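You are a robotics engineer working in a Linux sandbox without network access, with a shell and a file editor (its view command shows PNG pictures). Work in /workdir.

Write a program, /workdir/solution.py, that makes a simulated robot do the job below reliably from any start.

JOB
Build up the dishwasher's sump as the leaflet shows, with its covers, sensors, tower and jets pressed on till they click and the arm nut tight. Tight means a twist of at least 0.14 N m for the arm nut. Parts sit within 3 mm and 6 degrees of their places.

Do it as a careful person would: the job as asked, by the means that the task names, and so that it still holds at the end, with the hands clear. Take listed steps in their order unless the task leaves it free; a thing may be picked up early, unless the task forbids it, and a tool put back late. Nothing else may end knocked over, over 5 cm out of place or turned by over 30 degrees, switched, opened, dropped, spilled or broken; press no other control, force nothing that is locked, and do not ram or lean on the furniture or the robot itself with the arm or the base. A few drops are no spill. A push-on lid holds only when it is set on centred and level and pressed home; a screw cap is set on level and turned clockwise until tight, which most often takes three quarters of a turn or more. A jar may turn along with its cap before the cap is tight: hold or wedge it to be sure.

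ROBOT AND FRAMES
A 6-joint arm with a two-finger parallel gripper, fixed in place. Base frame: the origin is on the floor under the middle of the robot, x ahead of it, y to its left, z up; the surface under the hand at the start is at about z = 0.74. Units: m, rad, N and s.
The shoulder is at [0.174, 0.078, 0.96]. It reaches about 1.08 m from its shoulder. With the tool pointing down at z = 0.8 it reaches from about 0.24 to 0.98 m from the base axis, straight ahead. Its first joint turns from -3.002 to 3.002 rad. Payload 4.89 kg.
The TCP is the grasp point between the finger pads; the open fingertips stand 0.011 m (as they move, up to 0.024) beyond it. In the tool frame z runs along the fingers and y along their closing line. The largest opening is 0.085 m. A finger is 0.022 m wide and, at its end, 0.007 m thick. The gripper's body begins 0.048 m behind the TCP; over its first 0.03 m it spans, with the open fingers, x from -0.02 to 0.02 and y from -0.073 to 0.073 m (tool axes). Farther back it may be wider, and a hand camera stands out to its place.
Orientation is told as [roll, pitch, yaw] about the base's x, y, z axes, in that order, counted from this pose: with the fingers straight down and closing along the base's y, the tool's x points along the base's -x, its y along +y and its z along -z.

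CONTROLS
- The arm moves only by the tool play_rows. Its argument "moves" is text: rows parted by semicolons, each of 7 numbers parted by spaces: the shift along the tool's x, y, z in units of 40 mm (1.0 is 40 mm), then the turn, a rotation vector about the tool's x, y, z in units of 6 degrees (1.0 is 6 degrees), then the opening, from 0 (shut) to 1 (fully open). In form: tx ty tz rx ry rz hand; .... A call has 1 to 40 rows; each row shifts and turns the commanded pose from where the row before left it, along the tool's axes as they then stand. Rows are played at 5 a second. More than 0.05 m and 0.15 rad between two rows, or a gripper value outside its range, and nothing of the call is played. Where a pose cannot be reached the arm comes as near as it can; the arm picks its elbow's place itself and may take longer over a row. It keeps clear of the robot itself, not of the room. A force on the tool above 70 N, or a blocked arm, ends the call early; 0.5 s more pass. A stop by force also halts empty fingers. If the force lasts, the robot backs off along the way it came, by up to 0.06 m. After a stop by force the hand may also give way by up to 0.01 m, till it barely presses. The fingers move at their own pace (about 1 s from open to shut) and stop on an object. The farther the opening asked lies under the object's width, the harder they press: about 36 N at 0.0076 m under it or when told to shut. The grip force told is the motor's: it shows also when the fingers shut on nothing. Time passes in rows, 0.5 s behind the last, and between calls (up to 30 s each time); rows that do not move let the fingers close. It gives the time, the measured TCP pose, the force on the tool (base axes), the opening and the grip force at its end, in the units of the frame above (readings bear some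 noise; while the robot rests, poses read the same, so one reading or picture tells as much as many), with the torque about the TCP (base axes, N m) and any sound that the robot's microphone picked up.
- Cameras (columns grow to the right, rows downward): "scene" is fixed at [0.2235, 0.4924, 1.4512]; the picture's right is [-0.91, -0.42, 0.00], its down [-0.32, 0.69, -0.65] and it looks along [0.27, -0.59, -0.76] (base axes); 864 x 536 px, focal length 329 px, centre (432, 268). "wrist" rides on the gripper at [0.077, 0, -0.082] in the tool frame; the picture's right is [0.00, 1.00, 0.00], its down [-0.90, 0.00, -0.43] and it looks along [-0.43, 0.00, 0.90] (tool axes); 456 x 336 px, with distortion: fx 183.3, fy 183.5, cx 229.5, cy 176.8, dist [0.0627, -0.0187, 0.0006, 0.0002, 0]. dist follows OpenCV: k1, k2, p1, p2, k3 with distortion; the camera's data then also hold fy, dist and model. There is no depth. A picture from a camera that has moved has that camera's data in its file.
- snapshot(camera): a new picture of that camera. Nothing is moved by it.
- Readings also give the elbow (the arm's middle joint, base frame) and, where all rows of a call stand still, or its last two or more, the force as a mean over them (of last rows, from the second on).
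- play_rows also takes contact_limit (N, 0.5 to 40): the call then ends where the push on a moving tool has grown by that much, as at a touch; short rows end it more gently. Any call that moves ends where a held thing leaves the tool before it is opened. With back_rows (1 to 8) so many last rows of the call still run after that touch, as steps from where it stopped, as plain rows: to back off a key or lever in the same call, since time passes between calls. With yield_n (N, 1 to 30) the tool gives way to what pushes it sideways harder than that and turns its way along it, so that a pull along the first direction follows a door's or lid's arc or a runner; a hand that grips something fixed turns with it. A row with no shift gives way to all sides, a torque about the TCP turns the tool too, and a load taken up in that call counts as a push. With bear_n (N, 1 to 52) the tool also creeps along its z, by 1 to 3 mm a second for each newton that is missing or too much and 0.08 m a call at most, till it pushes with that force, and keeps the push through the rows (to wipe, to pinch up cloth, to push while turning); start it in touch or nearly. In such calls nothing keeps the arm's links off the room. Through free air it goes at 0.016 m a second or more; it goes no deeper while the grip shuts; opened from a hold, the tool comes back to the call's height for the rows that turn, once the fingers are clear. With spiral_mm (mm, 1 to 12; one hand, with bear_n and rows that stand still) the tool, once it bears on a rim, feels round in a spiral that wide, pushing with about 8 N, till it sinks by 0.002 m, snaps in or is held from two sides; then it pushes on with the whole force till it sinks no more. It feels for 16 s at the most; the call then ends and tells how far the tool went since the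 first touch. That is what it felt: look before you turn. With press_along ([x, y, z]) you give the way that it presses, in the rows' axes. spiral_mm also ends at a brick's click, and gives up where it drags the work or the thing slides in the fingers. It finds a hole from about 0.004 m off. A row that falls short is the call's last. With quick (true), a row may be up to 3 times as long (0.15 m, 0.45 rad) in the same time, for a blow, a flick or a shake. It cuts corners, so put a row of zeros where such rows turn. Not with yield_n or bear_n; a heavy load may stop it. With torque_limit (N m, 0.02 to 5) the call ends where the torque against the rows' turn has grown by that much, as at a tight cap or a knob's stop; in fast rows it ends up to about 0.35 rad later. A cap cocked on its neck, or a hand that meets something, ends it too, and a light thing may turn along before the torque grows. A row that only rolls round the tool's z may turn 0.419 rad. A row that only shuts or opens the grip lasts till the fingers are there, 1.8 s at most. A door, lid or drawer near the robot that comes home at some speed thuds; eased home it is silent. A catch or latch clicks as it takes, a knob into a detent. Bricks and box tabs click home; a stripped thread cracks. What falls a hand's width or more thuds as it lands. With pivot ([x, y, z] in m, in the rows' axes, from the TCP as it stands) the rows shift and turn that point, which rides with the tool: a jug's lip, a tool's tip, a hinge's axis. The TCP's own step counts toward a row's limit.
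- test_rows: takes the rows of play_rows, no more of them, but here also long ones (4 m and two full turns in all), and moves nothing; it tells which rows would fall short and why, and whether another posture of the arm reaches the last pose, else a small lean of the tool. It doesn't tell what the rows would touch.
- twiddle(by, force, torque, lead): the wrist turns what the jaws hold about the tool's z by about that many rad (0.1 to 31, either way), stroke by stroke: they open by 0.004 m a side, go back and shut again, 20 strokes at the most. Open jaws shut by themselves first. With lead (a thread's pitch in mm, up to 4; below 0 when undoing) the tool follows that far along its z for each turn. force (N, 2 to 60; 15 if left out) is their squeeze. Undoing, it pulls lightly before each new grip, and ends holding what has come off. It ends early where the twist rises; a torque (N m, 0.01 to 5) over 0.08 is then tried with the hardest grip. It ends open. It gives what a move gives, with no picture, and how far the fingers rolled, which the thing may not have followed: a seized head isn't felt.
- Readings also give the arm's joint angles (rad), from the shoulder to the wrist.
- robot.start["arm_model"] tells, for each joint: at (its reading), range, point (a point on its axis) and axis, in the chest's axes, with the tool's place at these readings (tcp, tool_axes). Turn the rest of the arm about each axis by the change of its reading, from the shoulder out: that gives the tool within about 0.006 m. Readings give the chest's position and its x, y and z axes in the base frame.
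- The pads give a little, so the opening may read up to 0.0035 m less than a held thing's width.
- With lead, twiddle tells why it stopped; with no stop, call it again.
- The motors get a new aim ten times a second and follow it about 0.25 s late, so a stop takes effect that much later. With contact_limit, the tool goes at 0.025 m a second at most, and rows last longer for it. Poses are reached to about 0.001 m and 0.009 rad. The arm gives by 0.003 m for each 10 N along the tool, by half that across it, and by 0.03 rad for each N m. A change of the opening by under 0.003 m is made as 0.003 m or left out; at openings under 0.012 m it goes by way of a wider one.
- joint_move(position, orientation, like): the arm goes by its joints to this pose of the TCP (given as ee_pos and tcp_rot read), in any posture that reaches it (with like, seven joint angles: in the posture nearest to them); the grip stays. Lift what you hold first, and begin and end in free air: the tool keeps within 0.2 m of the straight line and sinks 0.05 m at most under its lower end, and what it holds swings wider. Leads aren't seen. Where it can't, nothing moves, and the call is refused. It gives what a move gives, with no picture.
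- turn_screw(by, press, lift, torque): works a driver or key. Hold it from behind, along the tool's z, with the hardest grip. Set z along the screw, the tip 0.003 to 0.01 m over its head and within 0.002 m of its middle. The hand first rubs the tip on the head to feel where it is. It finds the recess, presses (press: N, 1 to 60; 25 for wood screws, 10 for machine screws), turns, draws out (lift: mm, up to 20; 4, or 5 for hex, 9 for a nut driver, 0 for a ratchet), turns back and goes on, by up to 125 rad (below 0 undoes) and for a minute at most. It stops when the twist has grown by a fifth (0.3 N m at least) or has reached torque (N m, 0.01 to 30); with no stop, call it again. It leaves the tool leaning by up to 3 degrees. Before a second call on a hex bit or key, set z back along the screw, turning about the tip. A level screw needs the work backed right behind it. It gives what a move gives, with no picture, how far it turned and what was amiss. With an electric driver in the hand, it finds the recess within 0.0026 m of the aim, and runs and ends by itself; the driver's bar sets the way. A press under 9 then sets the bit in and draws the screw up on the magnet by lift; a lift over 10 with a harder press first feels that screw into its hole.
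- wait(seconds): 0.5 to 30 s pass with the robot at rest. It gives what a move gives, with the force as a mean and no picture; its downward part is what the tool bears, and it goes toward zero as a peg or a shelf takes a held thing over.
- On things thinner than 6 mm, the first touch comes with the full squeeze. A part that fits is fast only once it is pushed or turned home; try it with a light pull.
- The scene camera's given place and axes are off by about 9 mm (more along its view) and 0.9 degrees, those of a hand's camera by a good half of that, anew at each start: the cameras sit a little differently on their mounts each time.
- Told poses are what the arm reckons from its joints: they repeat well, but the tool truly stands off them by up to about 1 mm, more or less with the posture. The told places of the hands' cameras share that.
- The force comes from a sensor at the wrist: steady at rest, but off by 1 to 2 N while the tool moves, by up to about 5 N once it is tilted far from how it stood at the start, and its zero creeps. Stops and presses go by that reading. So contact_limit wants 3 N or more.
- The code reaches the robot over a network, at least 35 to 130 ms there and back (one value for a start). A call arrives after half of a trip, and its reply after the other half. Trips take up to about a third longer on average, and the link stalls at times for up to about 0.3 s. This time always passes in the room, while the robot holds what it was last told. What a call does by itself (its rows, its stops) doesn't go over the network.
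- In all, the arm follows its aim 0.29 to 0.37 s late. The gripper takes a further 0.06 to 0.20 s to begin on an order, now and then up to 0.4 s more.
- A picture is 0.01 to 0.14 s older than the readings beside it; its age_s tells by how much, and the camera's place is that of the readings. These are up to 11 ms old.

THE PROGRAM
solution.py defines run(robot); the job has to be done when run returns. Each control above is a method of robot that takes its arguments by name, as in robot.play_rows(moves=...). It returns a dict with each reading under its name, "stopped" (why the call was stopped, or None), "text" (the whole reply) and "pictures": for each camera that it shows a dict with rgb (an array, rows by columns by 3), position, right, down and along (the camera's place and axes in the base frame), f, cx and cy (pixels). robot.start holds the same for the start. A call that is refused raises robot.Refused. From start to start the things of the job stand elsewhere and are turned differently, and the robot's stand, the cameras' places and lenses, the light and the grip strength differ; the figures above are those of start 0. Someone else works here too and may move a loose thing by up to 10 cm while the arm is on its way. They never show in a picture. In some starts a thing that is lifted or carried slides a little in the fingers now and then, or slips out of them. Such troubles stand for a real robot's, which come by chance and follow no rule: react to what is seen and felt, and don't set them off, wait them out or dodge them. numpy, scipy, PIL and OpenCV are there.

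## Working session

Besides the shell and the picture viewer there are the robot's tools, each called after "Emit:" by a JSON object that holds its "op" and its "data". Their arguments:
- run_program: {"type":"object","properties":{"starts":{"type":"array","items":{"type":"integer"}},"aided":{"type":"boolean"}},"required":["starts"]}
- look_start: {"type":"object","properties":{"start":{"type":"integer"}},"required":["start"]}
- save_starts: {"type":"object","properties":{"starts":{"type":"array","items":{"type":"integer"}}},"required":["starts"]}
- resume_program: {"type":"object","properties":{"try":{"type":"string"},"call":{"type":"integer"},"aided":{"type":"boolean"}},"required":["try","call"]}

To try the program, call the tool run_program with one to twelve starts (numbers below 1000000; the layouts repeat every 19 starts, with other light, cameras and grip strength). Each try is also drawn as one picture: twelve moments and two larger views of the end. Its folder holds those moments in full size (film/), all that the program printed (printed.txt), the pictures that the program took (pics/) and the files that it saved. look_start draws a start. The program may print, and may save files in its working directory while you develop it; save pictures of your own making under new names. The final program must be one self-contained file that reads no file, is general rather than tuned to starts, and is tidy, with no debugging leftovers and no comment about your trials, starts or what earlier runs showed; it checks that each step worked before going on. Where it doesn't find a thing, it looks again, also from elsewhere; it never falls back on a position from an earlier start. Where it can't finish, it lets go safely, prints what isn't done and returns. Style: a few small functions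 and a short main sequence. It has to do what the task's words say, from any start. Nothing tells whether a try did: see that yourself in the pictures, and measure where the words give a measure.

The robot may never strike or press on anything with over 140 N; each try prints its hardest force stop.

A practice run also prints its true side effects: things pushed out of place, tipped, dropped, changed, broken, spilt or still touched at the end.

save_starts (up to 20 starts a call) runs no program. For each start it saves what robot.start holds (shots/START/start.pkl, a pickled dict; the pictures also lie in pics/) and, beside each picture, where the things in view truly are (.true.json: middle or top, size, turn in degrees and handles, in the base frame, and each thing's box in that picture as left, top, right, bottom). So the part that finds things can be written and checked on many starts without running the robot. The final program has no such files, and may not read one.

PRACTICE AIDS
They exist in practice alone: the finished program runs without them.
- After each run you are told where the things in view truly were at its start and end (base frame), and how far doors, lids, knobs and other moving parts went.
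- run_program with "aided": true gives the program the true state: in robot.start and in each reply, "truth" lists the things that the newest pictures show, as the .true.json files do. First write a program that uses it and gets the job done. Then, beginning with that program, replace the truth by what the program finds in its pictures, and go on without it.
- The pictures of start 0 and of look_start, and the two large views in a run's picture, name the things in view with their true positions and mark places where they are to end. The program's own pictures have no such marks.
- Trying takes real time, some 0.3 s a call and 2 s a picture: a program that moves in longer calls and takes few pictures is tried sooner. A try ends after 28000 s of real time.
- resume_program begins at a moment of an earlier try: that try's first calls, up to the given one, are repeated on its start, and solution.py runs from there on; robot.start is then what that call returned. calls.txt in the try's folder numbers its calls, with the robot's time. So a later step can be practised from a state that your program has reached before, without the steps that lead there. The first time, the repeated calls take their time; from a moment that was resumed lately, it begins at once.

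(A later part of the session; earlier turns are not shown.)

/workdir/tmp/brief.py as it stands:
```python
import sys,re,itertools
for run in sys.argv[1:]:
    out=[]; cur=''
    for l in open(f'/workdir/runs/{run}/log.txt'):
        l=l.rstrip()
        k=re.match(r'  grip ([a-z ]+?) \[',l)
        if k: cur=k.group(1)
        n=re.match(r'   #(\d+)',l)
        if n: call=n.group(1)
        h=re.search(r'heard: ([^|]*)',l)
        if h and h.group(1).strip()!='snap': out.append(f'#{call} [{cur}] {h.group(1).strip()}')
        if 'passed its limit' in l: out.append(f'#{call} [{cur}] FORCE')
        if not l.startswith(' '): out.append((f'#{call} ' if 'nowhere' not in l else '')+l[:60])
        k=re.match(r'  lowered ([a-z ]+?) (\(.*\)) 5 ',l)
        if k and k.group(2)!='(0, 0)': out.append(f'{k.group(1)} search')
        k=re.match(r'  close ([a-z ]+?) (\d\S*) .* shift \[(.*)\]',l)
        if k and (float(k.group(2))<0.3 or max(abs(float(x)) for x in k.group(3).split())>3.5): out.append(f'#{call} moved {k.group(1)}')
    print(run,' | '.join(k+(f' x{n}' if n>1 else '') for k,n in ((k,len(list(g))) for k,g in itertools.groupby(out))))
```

Emit:
{"op": "run_program", "data": {"starts": [87,61,56,54,58,91,82,86,60,39], "aided": true}}

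```text
start 87: the program ran to its end; ended at 275 s after 134 calls; force stops 0; side effects: none; picture: runs/029_start87/film.png
truly, at the start (base frame, m): dishwasher sump middle [0.675, 0.335, 0.767], turned -98.0 degrees; check valve middle [0.71, 0.057, 0.757], turned -105.0 degrees; drain rotor middle [0.779, 0.137, 0.758], turned -109.0 degrees; flood float middle [0.72, 0.123, 0.754], turned 33.0 degrees; diverter gear middle [0.868, -0.067, 0.748], turned -90.0 degrees; diverter disc middle [0.868, 0.005, 0.751], turned -90.0 degrees; fine filter middle [0.735, 0.635, 0.768], turned -90.0 degrees; flat screen middle [0.855, 0.59, 0.758], turned -90.0 degrees; coarse filter middle [0.735, 0.548, 0.766], turned -90.0 degrees; arm bearing middle [0.667, 0.629, 0.747], turned -36.0 degrees; short spray arm middle [0.76, 0.718, 0.755], turned 0.0 degrees; valve cap middle [0.661, -0.009, 0.754], turned 39.0 degrees; drain cover middle [0.78, 0.055, 0.754], turned -90.0 degrees; float stop middle [0.886, -0.157, 0.747], turned 138.0 degrees; soil sensor middle [0.724, -0.172, 0.753], turned 13.0 degrees; heat probe middle [0.73, -0.009, 0.751], turned 60.0 degrees
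truly, at the end (base frame, m): dishwasher sump middle [0.675, 0.335, 0.767], turned -98.0 degrees; check valve middle [0.71, 0.057, 0.757], turned -105.0 degrees; drain rotor middle [0.779, 0.137, 0.758], turned -109.0 degrees; flood float middle [0.72, 0.123, 0.754], turned 33.0 degrees; diverter gear middle [0.868, -0.067, 0.748], turned -90.0 degrees; diverter disc middle [0.868, 0.005, 0.751], turned -90.0 degrees; fine filter middle [0.684, 0.411, 0.785], turned -83.0 degrees; flat screen middle [0.68, 0.378, 0.802], turned -97.0 degrees; coarse filter middle [0.735, 0.548, 0.766], turned -90.0 degrees; short spray arm middle [0.675, 0.336, 0.845], turned 84.0 degrees; valve cap middle [0.661, -0.009, 0.754], turned 39.0 degrees; drain cover middle [0.78, 0.055, 0.754], turned -90.0 degrees; float stop middle [0.886, -0.157, 0.747], turned 138.0 degrees; soil sensor middle [0.724, -0.172, 0.753], turned 13.0 degrees; heat probe middle [0.729, -0.008, 0.751], turned 143.0 degrees; spray tower middle [0.675, 0.335, 0.816], turned -83.0 degrees
sim 274 wall 1360 X end

start 61: the program ran to its end; ended at 234 s after 112 calls; force stops 0; side effects: none; picture: runs/029_start61/film.png
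truly, at the start (base frame, m): dishwasher sump middle [0.628, 0.384, 0.767], turned -93.0 degrees; check valve middle [0.629, 0.069, 0.757], turned -119.0 degrees; drain rotor middle [0.73, 0.172, 0.758], turned -90.0 degrees; flood float middle [0.603, 0.165, 0.754], turned 102.0 degrees; diverter gear middle [0.818, -0.017, 0.748], turned -90.0 degrees; diverter disc middle [0.818, 0.055, 0.751], turned -90.0 degrees; fine filter middle [0.685, 0.685, 0.768], turned -90.0 degrees; flat screen middle [0.805, 0.64, 0.758], turned -90.0 degrees; coarse filter middle [0.685, 0.598, 0.766], turned -90.0 degrees; arm bearing middle [0.628, 0.566, 0.747], turned 9.0 degrees; short spray arm middle [0.71, 0.768, 0.755], turned 0.0 degrees; valve cap middle [0.701, -0.103, 0.75], turned -30.0 degrees; drain cover middle [0.73, 0.105, 0.754], turned -90.0 degrees; float stop middle [0.62, -0.008, 0.751], turned -177.0 degrees; soil sensor middle [0.698, -0.002, 0.757], turned -53.0 degrees; heat probe middle [0.621, -0.081, 0.747], turned -46.0 degrees
truly, at the end (base frame, m): dishwasher sump middle [0.628, 0.384, 0.767], turned -93.0 degrees; check valve middle [0.629, 0.069, 0.757], turned -119.0 degrees; drain rotor middle [0.73, 0.172, 0.758], turned -90.0 degrees; flood float middle [0.603, 0.165, 0.754], turned 102.0 degrees; diverter gear middle [0.818, -0.017, 0.748], turned -90.0 degrees; diverter disc middle [0.818, 0.055, 0.751], turned -90.0 degrees; fine filter middle [0.632, 0.46, 0.785], turned -93.0 degrees; flat screen middle [0.631, 0.427, 0.802], turned -93.0 degrees; coarse filter middle [0.685, 0.598, 0.766], turned -90.0 degrees; short spray arm middle [0.629, 0.384, 0.845], turned 88.0 degrees; valve cap middle [0.701, -0.103, 0.75], turned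 -30.0 degrees; drain cover middle [0.73, 0.105, 0.754], turned -90.0 degrees; float stop middle [0.62, -0.008, 0.751], turned -177.0 degrees; soil sensor middle [0.698, -0.002, 0.757], turned -53.0 degrees; heat probe middle [0.621, -0.081, 0.747], turned -46.0 degrees; spray tower middle [0.628, 0.384, 0.816], turned -93.0 degrees
sim 233 wall 938 X end

start 56: the program ran to its end; ended at 223 s after 105 calls; force stops 0; side effects: none; picture: runs/029_start56/film.png
truly, at the start (base frame, m): dishwasher sump middle [0.699, 0.335, 0.767], turned -83.0 degrees; check valve middle [0.695, -0.136, 0.753], turned 87.0 degrees; drain rotor middle [0.762, 0.109, 0.758], turned 155.0 degrees; flood float middle [0.705, 0.115, 0.754], turned -90.0 degrees; diverter gear middle [0.868, -0.067, 0.748], turned -90.0 degrees; diverter disc middle [0.868, 0.005, 0.751], turned -90.0 degrees; fine filter middle [0.701, 0.647, 0.768], turned -90.0 degrees; flat screen middle [0.855, 0.59, 0.758], turned -90.0 degrees; coarse filter middle [0.748, 0.549, 0.766], turned -6.0 degrees; arm bearing middle [0.642, 0.65, 0.747], turned -90.0 degrees; short spray arm middle [0.76, 0.718, 0.755], turned 0.0 degrees; valve cap middle [0.748, -0.053, 0.754], turned -120.0 degrees; drain cover middle [0.78, 0.055, 0.754], turned -90.0 degrees; float stop middle [0.811, -0.186, 0.747], turned 25.0 degrees; soil sensor middle [0.786, -0.005, 0.757], turned 100.0 degrees; heat probe middle [0.753, -0.169, 0.747], turned -67.0 degrees
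truly, at the end (base frame, m): dishwasher sump middle [0.699, 0.335, 0.767], turned -83.0 degrees; check valve middle [0.695, -0.136, 0.753], turned 87.0 degrees; drain rotor middle [0.762, 0.109, 0.758], turned 155.0 degrees; flood float middle [0.705, 0.115, 0.754], turned -90.0 degrees; diverter gear middle [0.868, -0.067, 0.748], turned -90.0 degrees; diverter disc middle [0.868, 0.005, 0.751], turned -90.0 degrees; fine filter middle [0.689, 0.409, 0.785], turned -83.0 degrees; flat screen middle [0.693, 0.378, 0.802], turned -83.0 degrees; coarse filter middle [0.748, 0.549, 0.766], turned -6.0 degrees; short spray arm middle [0.699, 0.335, 0.845], turned 98.0 degrees; valve cap middle [0.748, -0.053, 0.754], turned -120.0 degrees; drain cover middle [0.78, 0.055, 0.754], turned -90.0 degrees; float stop middle [0.811, -0.186, 0.747], turned 25.0 degrees; soil sensor middle [0.786, -0.005, 0.757], turned 100.0 degrees; heat probe middle [0.753, -0.169, 0.747], turned -67.0 degrees; spray tower middle [0.699, 0.335, 0.816], turned -83.0 degrees
sim 222 wall 987 X end

start 54: the program ran to its end; ended at 277 s after 142 calls; force stops 0; side effects: none; picture: runs/029_start54/film.png
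truly, at the start (base frame, m): dishwasher sump middle [0.717, 0.336, 0.767], turned -90.0 degrees; check valve middle [0.656, -0.018, 0.757], turned 68.0 degrees; drain rotor middle [0.768, 0.131, 0.758], turned -17.0 degrees; flood float middle [0.713, 0.136, 0.754], turned 81.0 degrees; diverter gear middle [0.868, -0.067, 0.748], turned -90.0 degrees; diverter disc middle [0.868, 0.005, 0.751], turned -90.0 degrees; fine filter middle [0.712, 0.629, 0.768], turned 84.0 degrees; flat screen middle [0.855, 0.59, 0.758], turned -90.0 degrees; coarse filter middle [0.735, 0.548, 0.766], turned -90.0 degrees; arm bearing middle [0.665, 0.533, 0.747], turned 64.0 degrees; short spray arm middle [0.76, 0.718, 0.755], turned 0.0 degrees; valve cap middle [0.68, -0.122, 0.75], turned 27.0 degrees; drain cover middle [0.764, 0.01, 0.754], turned 164.0 degrees; float stop middle [0.758, -0.047, 0.751], turned 1.0 degrees; soil sensor middle [0.754, -0.123, 0.753], turned -160.0 degrees; heat probe middle [0.713, -0.201, 0.747], turned -96.0 degrees
truly, at the end (base frame, m): dishwasher sump middle [0.717, 0.336, 0.767], turned -90.0 degrees; check valve middle [0.656, -0.018, 0.757], turned 68.0 degrees; drain rotor middle [0.768, 0.131, 0.758], turned -17.0 degrees; flood float middle [0.713, 0.136, 0.754], turned 81.0 degrees; diverter gear middle [0.868, -0.067, 0.748], turned -90.0 degrees; diverter disc middle [0.868, 0.005, 0.751], turned -90.0 degrees; fine filter middle [0.717, 0.411, 0.785], turned 83.0 degrees; flat screen middle [0.718, 0.378, 0.802], turned -91.0 degrees; coarse filter middle [0.735, 0.548, 0.766], turned -90.0 degrees; short spray arm middle [0.717, 0.335, 0.845], turned 90.0 degrees; valve cap middle [0.68, -0.122, 0.75], turned 27.0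 degrees; drain cover middle [0.764, 0.01, 0.754], turned 164.0 degrees; float stop middle [0.758, -0.047, 0.751], turned 1.0 degrees; soil sensor middle [0.754, -0.123, 0.753], turned -160.0 degrees; heat probe middle [0.713, -0.201, 0.747], turned -96.0 degrees; spray tower middle [0.717, 0.336, 0.816], turned -91.0 degrees
sim 277 wall 1241 X end

start 58: the program ran to its end; ended at 231 s after 114 calls; force stops 0; side effects: none; picture: runs/029_start58/film.png
truly, at the start (base frame, m): dishwasher sump middle [0.742, 0.284, 0.767], turned -85.0 degrees; check valve middle [0.78, -0.035, 0.757], turned -139.0 degrees; drain rotor middle [0.816, 0.085, 0.758], turned 19.0 degrees; flood float middle [0.755, 0.065, 0.754], turned -90.0 degrees; diverter gear middle [0.918, -0.117, 0.748], turned -90.0 degrees; diverter disc middle [0.918, -0.045, 0.751], turned -90.0 degrees; fine filter middle [0.785, 0.585, 0.768], turned -90.0 degrees; flat screen middle [0.905, 0.54, 0.758], turned -90.0 degrees; coarse filter middle [0.785, 0.498, 0.766], turned -90.0 degrees; arm bearing middle [0.718, 0.597, 0.747], turned 76.0 degrees; short spray arm middle [0.81, 0.668, 0.755], turned 0.0 degrees; valve cap middle [0.91, -0.205, 0.75], turned 49.0 degrees; drain cover middle [0.83, 0.005, 0.754], turned -90.0 degrees; float stop middle [0.854, -0.205, 0.747], turned -148.0 degrees; soil sensor middle [0.726, -0.054, 0.757], turned -134.0 degrees; heat probe middle [0.793, -0.072, 0.751], turned -91.0 degrees
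truly, at the end (base frame, m): dishwasher sump middle [0.742, 0.284, 0.767], turned -85.0 degrees; check valve middle [0.78, -0.035, 0.757], turned -139.0 degrees; drain rotor middle [0.816, 0.085, 0.758], turned 19.0 degrees; flood float middle [0.755, 0.065, 0.754], turned -90.0 degrees; diverter gear middle [0.918, -0.117, 0.748], turned -90.0 degrees; diverter disc middle [0.918, -0.045, 0.751], turned -90.0 degrees; fine filter middle [0.735, 0.359, 0.785], turned -85.0 degrees; flat screen middle [0.738, 0.326, 0.802], turned -85.0 degrees; coarse filter middle [0.785, 0.498, 0.766], turned -90.0 degrees; short spray arm middle [0.742, 0.284, 0.845], turned 96.0 degrees; valve cap middle [0.91, -0.205, 0.75], turned 49.0 degrees; drain cover middle [0.83, 0.005, 0.754], turned -90.0 degrees; float stop middle [0.854, -0.205, 0.747], turned -148.0 degrees; soil sensor middle [0.726, -0.054, 0.757], turned -134.0 degrees; heat probe middle [0.79, -0.072, 0.751], turned 175.0 degrees; spray tower middle [0.742, 0.284, 0.816], turned -85.0 degrees
sim 231 wall 955 X end

start 91: the program ran to its end; ended at 236 s after 117 calls; force stops 0; side effects: none; picture: runs/029_start91/film.png
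truly, at the start (base frame, m): dishwasher sump middle [0.669, 0.29, 0.767], turned -89.0 degrees; check valve middle [0.863, -0.226, 0.753], turned -82.0 degrees; drain rotor middle [0.776, 0.096, 0.758], turned 10.0 degrees; flood float middle [0.705, 0.065, 0.754], turned -90.0 degrees; diverter gear middle [0.868, -0.117, 0.748], turned -90.0 degrees; diverter disc middle [0.868, -0.045, 0.751], turned -90.0 degrees; fine filter middle [0.735, 0.585, 0.768], turned -90.0 degrees; flat screen middle [0.855, 0.54, 0.758], turned -90.0 degrees; coarse filter middle [0.735, 0.498, 0.766], turned -90.0 degrees; arm bearing middle [0.642, 0.6, 0.747], turned -90.0 degrees; short spray arm middle [0.76, 0.668, 0.755], turned 0.0 degrees; valve cap middle [0.747, -0.241, 0.75], turned -146.0 degrees; drain cover middle [0.78, 0.005, 0.754], turned -90.0 degrees; float stop middle [0.703, -0.177, 0.747], turned 131.0 degrees; soil sensor middle [0.762, -0.102, 0.757], turned 115.0 degrees; heat probe middle [0.695, -0.213, 0.747], turned 178.0 degrees
truly, at the end (base frame, m): dishwasher sump middle [0.669, 0.29, 0.767], turned -89.0 degrees; check valve middle [0.863, -0.226, 0.753], turned -82.0 degrees; drain rotor middle [0.776, 0.096, 0.758], turned 10.0 degrees; flood float middle [0.705, 0.065, 0.754], turned -90.0 degrees; diverter gear middle [0.868, -0.117, 0.748], turned -90.0 degrees; diverter disc middle [0.868, -0.045, 0.751], turned -90.0 degrees; fine filter middle [0.668, 0.366, 0.785], turned -88.0 degrees; flat screen middle [0.669, 0.333, 0.802], turned -90.0 degrees; coarse filter middle [0.735, 0.498, 0.766], turned -90.0 degrees; short spray arm middle [0.67, 0.29, 0.845], turned 92.0 degrees; valve cap middle [0.747, -0.241, 0.75], turned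 -146.0 degrees; drain cover middle [0.78, 0.005, 0.754], turned -90.0 degrees; float stop middle [0.703, -0.177, 0.747], turned 131.0 degrees; soil sensor middle [0.762, -0.102, 0.757], turned 115.0 degrees; heat probe middle [0.695, -0.213, 0.747], turned 178.0 degrees; spray tower middle [0.669, 0.29, 0.816], turned -89.0 degrees
sim 236 wall 1018 X end

start 82: the program ran to its end; ended at 364 s after 189 calls; force stops 1, the hardest at 70 N; side effects: none; picture: runs/029_start82/film.png
truly, at the start (base frame, m): dishwasher sump middle [0.668, 0.279, 0.767], turned 12.0 degrees; check valve middle [0.78, -0.06, 0.757], turned -90.0 degrees; drain rotor middle [0.78, 0.072, 0.758], turned -90.0 degrees; flood float middle [0.654, 0.052, 0.754], turned 175.0 degrees; diverter gear middle [0.868, -0.117, 0.748], turned -90.0 degrees; diverter disc middle [0.868, -0.045, 0.751], turned -90.0 degrees; fine filter middle [0.735, 0.585, 0.768], turned -90.0 degrees; flat screen middle [0.855, 0.54, 0.758], turned -90.0 degrees; coarse filter middle [0.735, 0.498, 0.766], turned -90.0 degrees; arm bearing middle [0.626, 0.589, 0.747], turned -46.0 degrees; short spray arm middle [0.76, 0.668, 0.755], turned 0.0 degrees; valve cap middle [0.753, -0.114, 0.754], turned -40.0 degrees; drain cover middle [0.78, 0.005, 0.754], turned -90.0 degrees; float stop middle [0.67, -0.046, 0.751], turned 81.0 degrees; soil sensor middle [0.689, -0.109, 0.757], turned 54.0 degrees; heat probe middle [0.815, -0.241, 0.747], turned -146.0 degrees
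truly, at the end (base frame, m): dishwasher sump middle [0.669, 0.279, 0.767], turned 12.0 degrees; check valve middle [0.78, -0.06, 0.757], turned -90.0 degrees; drain rotor middle [0.78, 0.072, 0.758], turned -90.0 degrees; flood float middle [0.654, 0.052, 0.754], turned 175.0 degrees; diverter disc middle [0.868, -0.045, 0.751], turned -90.0 degrees; fine filter middle [0.594, 0.264, 0.785], turned -93.0 degrees; flat screen middle [0.626, 0.27, 0.801], turned 11.0 degrees; coarse filter middle [0.735, 0.498, 0.766], turned -90.0 degrees; short spray arm middle [0.667, 0.279, 0.845], turned 12.0 degrees; valve cap middle [0.753, -0.114, 0.754], turned -40.0 degrees; drain cover middle [0.78, 0.005, 0.754], turned -90.0 degrees; float stop middle [0.67, -0.046, 0.751], turned 81.0 degrees; soil sensor middle [0.689, -0.109, 0.757], turned 54.0 degrees; spray tower middle [0.668, 0.279, 0.816], turned -93.0 degrees; arm nut middle [0.668, 0.278, 0.858], turned -29.0 degrees; end jet middle [0.668, 0.124, 0.746], turned 68.0 degrees
sim 364 wall 1525 arm nut: it does not sit right
X end

start 86: the program ran to its end; ended at 230 s after 112 calls; force stops 0; side effects: none; picture: runs/029_start86/film.png
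truly, at the start (base frame, m): dishwasher sump middle [0.67, 0.33, 0.767], turned -90.0 degrees; check valve middle [0.705, -0.18, 0.753], turned 5.0 degrees; drain rotor middle [0.73, 0.122, 0.758], turned -90.0 degrees; flood float middle [0.624, 0.091, 0.754], turned 114.0 degrees; diverter gear middle [0.818, -0.067, 0.748], turned -90.0 degrees; diverter disc middle [0.818, 0.005, 0.751], turned -90.0 degrees; fine filter middle [0.672, 0.636, 0.768], turned -123.0 degrees; flat screen middle [0.805, 0.59, 0.758], turned -90.0 degrees; coarse filter middle [0.685, 0.548, 0.766], turned -90.0 degrees; arm bearing middle [0.592, 0.65, 0.747], turned -90.0 degrees; short spray arm middle [0.71, 0.718, 0.755], turned 0.0 degrees; valve cap middle [0.628, -0.19, 0.75], turned -137.0 degrees; drain cover middle [0.713, 0.039, 0.754], turned 131.0 degrees; float stop middle [0.735, -0.089, 0.751], turned -109.0 degrees; soil sensor middle [0.78, -0.168, 0.753], turned 57.0 degrees; heat probe middle [0.63, -0.125, 0.747], turned 41.0 degrees
truly, at the end (base frame, m): dishwasher sump middle [0.67, 0.33, 0.767], turned -90.0 degrees; check valve middle [0.705, -0.18, 0.753], turned 5.0 degrees; drain rotor middle [0.73, 0.122, 0.758], turned -90.0 degrees; flood float middle [0.624, 0.091, 0.754], turned 114.0 degrees; diverter gear middle [0.818, -0.067, 0.748], turned -90.0 degrees; diverter disc middle [0.818, 0.005, 0.751], turned -90.0 degrees; fine filter middle [0.67, 0.406, 0.785], turned -123.0 degrees; flat screen middle [0.669, 0.374, 0.802], turned -89.0 degrees; coarse filter middle [0.685, 0.548, 0.766], turned -90.0 degrees; short spray arm middle [0.67, 0.331, 0.845], turned 91.0 degrees; valve cap middle [0.628, -0.19, 0.75], turned -137.0 degrees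; drain cover middle [0.713, 0.039, 0.754], turned 131.0 degrees; float stop middle [0.735, -0.089, 0.751], turned -109.0 degrees; soil sensor middle [0.78, -0.168, 0.753], turned 57.0 degrees; heat probe middle [0.63, -0.125, 0.747], turned 41.0 degrees; spray tower middle [0.67, 0.33, 0.816], turned -90.0 degrees
sim 229 wall 1060 X end

start 60: the program ran to its end; ended at 218 s after 113 calls; force stops 0; side effects: none; picture: runs/029_start60/film.png
truly, at the start (base frame, m): dishwasher sump middle [0.697, 0.241, 0.767], turned -86.0 degrees; check valve middle [0.685, -0.259, 0.753], turned 163.0 degrees; drain rotor middle [0.78, 0.022, 0.758], turned -90.0 degrees; flood float middle [0.704, -0.03, 0.754], turned 58.0 degrees; diverter gear middle [0.868, -0.167, 0.748], turned -90.0 degrees; diverter disc middle [0.868, -0.095, 0.751], turned -90.0 degrees; fine filter middle [0.735, 0.535, 0.768], turned -90.0 degrees; flat screen middle [0.855, 0.49, 0.758], turned -90.0 degrees; coarse filter middle [0.745, 0.463, 0.766], turned 91.0 degrees; arm bearing middle [0.658, 0.547, 0.747], turned 106.0 degrees; short spray arm middle [0.76, 0.618, 0.755], turned 0.0 degrees; valve cap middle [0.813, -0.287, 0.75], turned -33.0 degrees; drain cover middle [0.78, -0.045, 0.754], turned -90.0 degrees; float stop middle [0.726, -0.102, 0.751], turned -32.0 degrees; soil sensor middle [0.749, -0.242, 0.753], turned -18.0 degrees; heat probe middle [0.69, -0.085, 0.751], turned 169.0 degrees
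truly, at the end (base frame, m): dishwasher sump middle [0.697, 0.241, 0.767], turned -86.0 degrees; check valve middle [0.685, -0.259, 0.753], turned 163.0 degrees; drain rotor middle [0.78, 0.022, 0.758], turned -90.0 degrees; flood float middle [0.704, -0.03, 0.754], turned 58.0 degrees; fine filter middle [0.693, 0.317, 0.785], turned -86.0 degrees; flat screen middle [0.694, 0.284, 0.802], turned -87.0 degrees; coarse filter middle [0.745, 0.463, 0.766], turned 91.0 degrees; short spray arm middle [0.698, 0.241, 0.845], turned -86.0 degrees; valve cap middle [0.813, -0.287, 0.75], turned -33.0 degrees; drain cover middle [0.78, -0.045, 0.754], turned -90.0 degrees; float stop middle [0.726, -0.102, 0.751], turned -32.0 degrees; soil sensor middle [0.749, -0.242, 0.753], turned -18.0 degrees; heat probe middle [0.69, -0.083, 0.751], turned 91.0 degrees; spray tower middle [0.697, 0.241, 0.816], turned -86.0 degrees; arm nut middle [0.697, 0.241, 0.868], turned -46.0 degrees; end jet middle [0.672, 0.026, 0.75], turned -153.0 degrees
sim 218 wall 932 X end

start 39: the program ran to its end; ended at 232 s after 115 calls; force stops 0; side effects: none; picture: runs/029_start39/film.png
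truly, at the start (base frame, m): dishwasher sump middle [0.742, 0.284, 0.767], turned -85.0 degrees; check valve middle [0.78, -0.035, 0.757], turned -139.0 degrees; drain rotor middle [0.816, 0.085, 0.758], turned 19.0 degrees; flood float middle [0.755, 0.065, 0.754], turned -90.0 degrees; diverter gear middle [0.918, -0.117, 0.748], turned -90.0 degrees; diverter disc middle [0.918, -0.045, 0.751], turned -90.0 degrees; fine filter middle [0.785, 0.585, 0.768], turned -90.0 degrees; flat screen middle [0.905, 0.54, 0.758], turned -90.0 degrees; coarse filter middle [0.785, 0.498, 0.766], turned -90.0 degrees; arm bearing middle [0.718, 0.597, 0.747], turned 76.0 degrees; short spray arm middle [0.81, 0.668, 0.755], turned 0.0 degrees; valve cap middle [0.91, -0.205, 0.75], turned 49.0 degrees; drain cover middle [0.83, 0.005, 0.754], turned -90.0 degrees; float stop middle [0.854, -0.205, 0.747], turned -148.0 degrees; soil sensor middle [0.726, -0.054, 0.757], turned -134.0 degrees; heat probe middle [0.793, -0.072, 0.751], turned -91.0 degrees
truly, at the end (base frame, m): dishwasher sump middle [0.742, 0.284, 0.767], turned -85.0 degrees; check valve middle [0.78, -0.035, 0.757], turned -139.0 degrees; drain rotor middle [0.816, 0.085, 0.758], turned 18.0 degrees; flood float middle [0.755, 0.065, 0.754], turned -90.0 degrees; diverter gear middle [0.918, -0.117, 0.748], turned -90.0 degrees; diverter disc middle [0.918, -0.045, 0.751], turned -90.0 degrees; fine filter middle [0.735, 0.36, 0.785], turned -85.0 degrees; flat screen middle [0.739, 0.326, 0.802], turned -85.0 degrees; coarse filter middle [0.785, 0.498, 0.766], turned -90.0 degrees; short spray arm middle [0.742, 0.284, 0.845], turned 96.0 degrees; valve cap middle [0.91, -0.205, 0.75], turned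 49.0 degrees; drain cover middle [0.83, 0.005, 0.754], turned -90.0 degrees; soil sensor middle [0.726, -0.054, 0.757], turned -135.0 degrees; heat probe middle [0.795, -0.072, 0.751], turned -5.0 degrees; spray tower middle [0.742, 0.283, 0.817], turned -85.0 degrees; arm nut middle [0.742, 0.283, 0.868], turned 152.0 degrees
sim 232 wall 977 X end
```

```bash
cd /workdir; ls runs | tail -30; python tmp/brief.py $(cd runs; ls -d 029_*) | head -150
```

```text
027_start84
027_start85
027_start86
027_start87
027_start88
027_start89
027_start90
027_start91
028_start39
028_start42
028_start49
028_start53
028_start54
028_start56
028_start61
028_start63
028_start69
028_start86
028_start87
028_start91
029_start39
029_start54
029_start56
029_start58
029_start60
029_start61
029_start82
029_start86
029_start87
029_start91
029_start39 #61 [flat screen] pop | #115 X end
029_start54 #62 moved flat screen | #142 X end
029_start56 #105 X end
029_start58 #114 X end
029_start60 #101 moved arm nut | #113 X end
029_start61 #112 X end
029_start82 #106 arm nut: it does not sit right | #112 moved arm nut | #144 arm nut: it does not sit right | #174 [arm nut] pop | #188 [arm nut] FORCE | #189 X end
029_start86 #112 X end
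029_start87 flat screen search x7 | #134 X end
029_start91 flat screen search x3 | #117 X end
```

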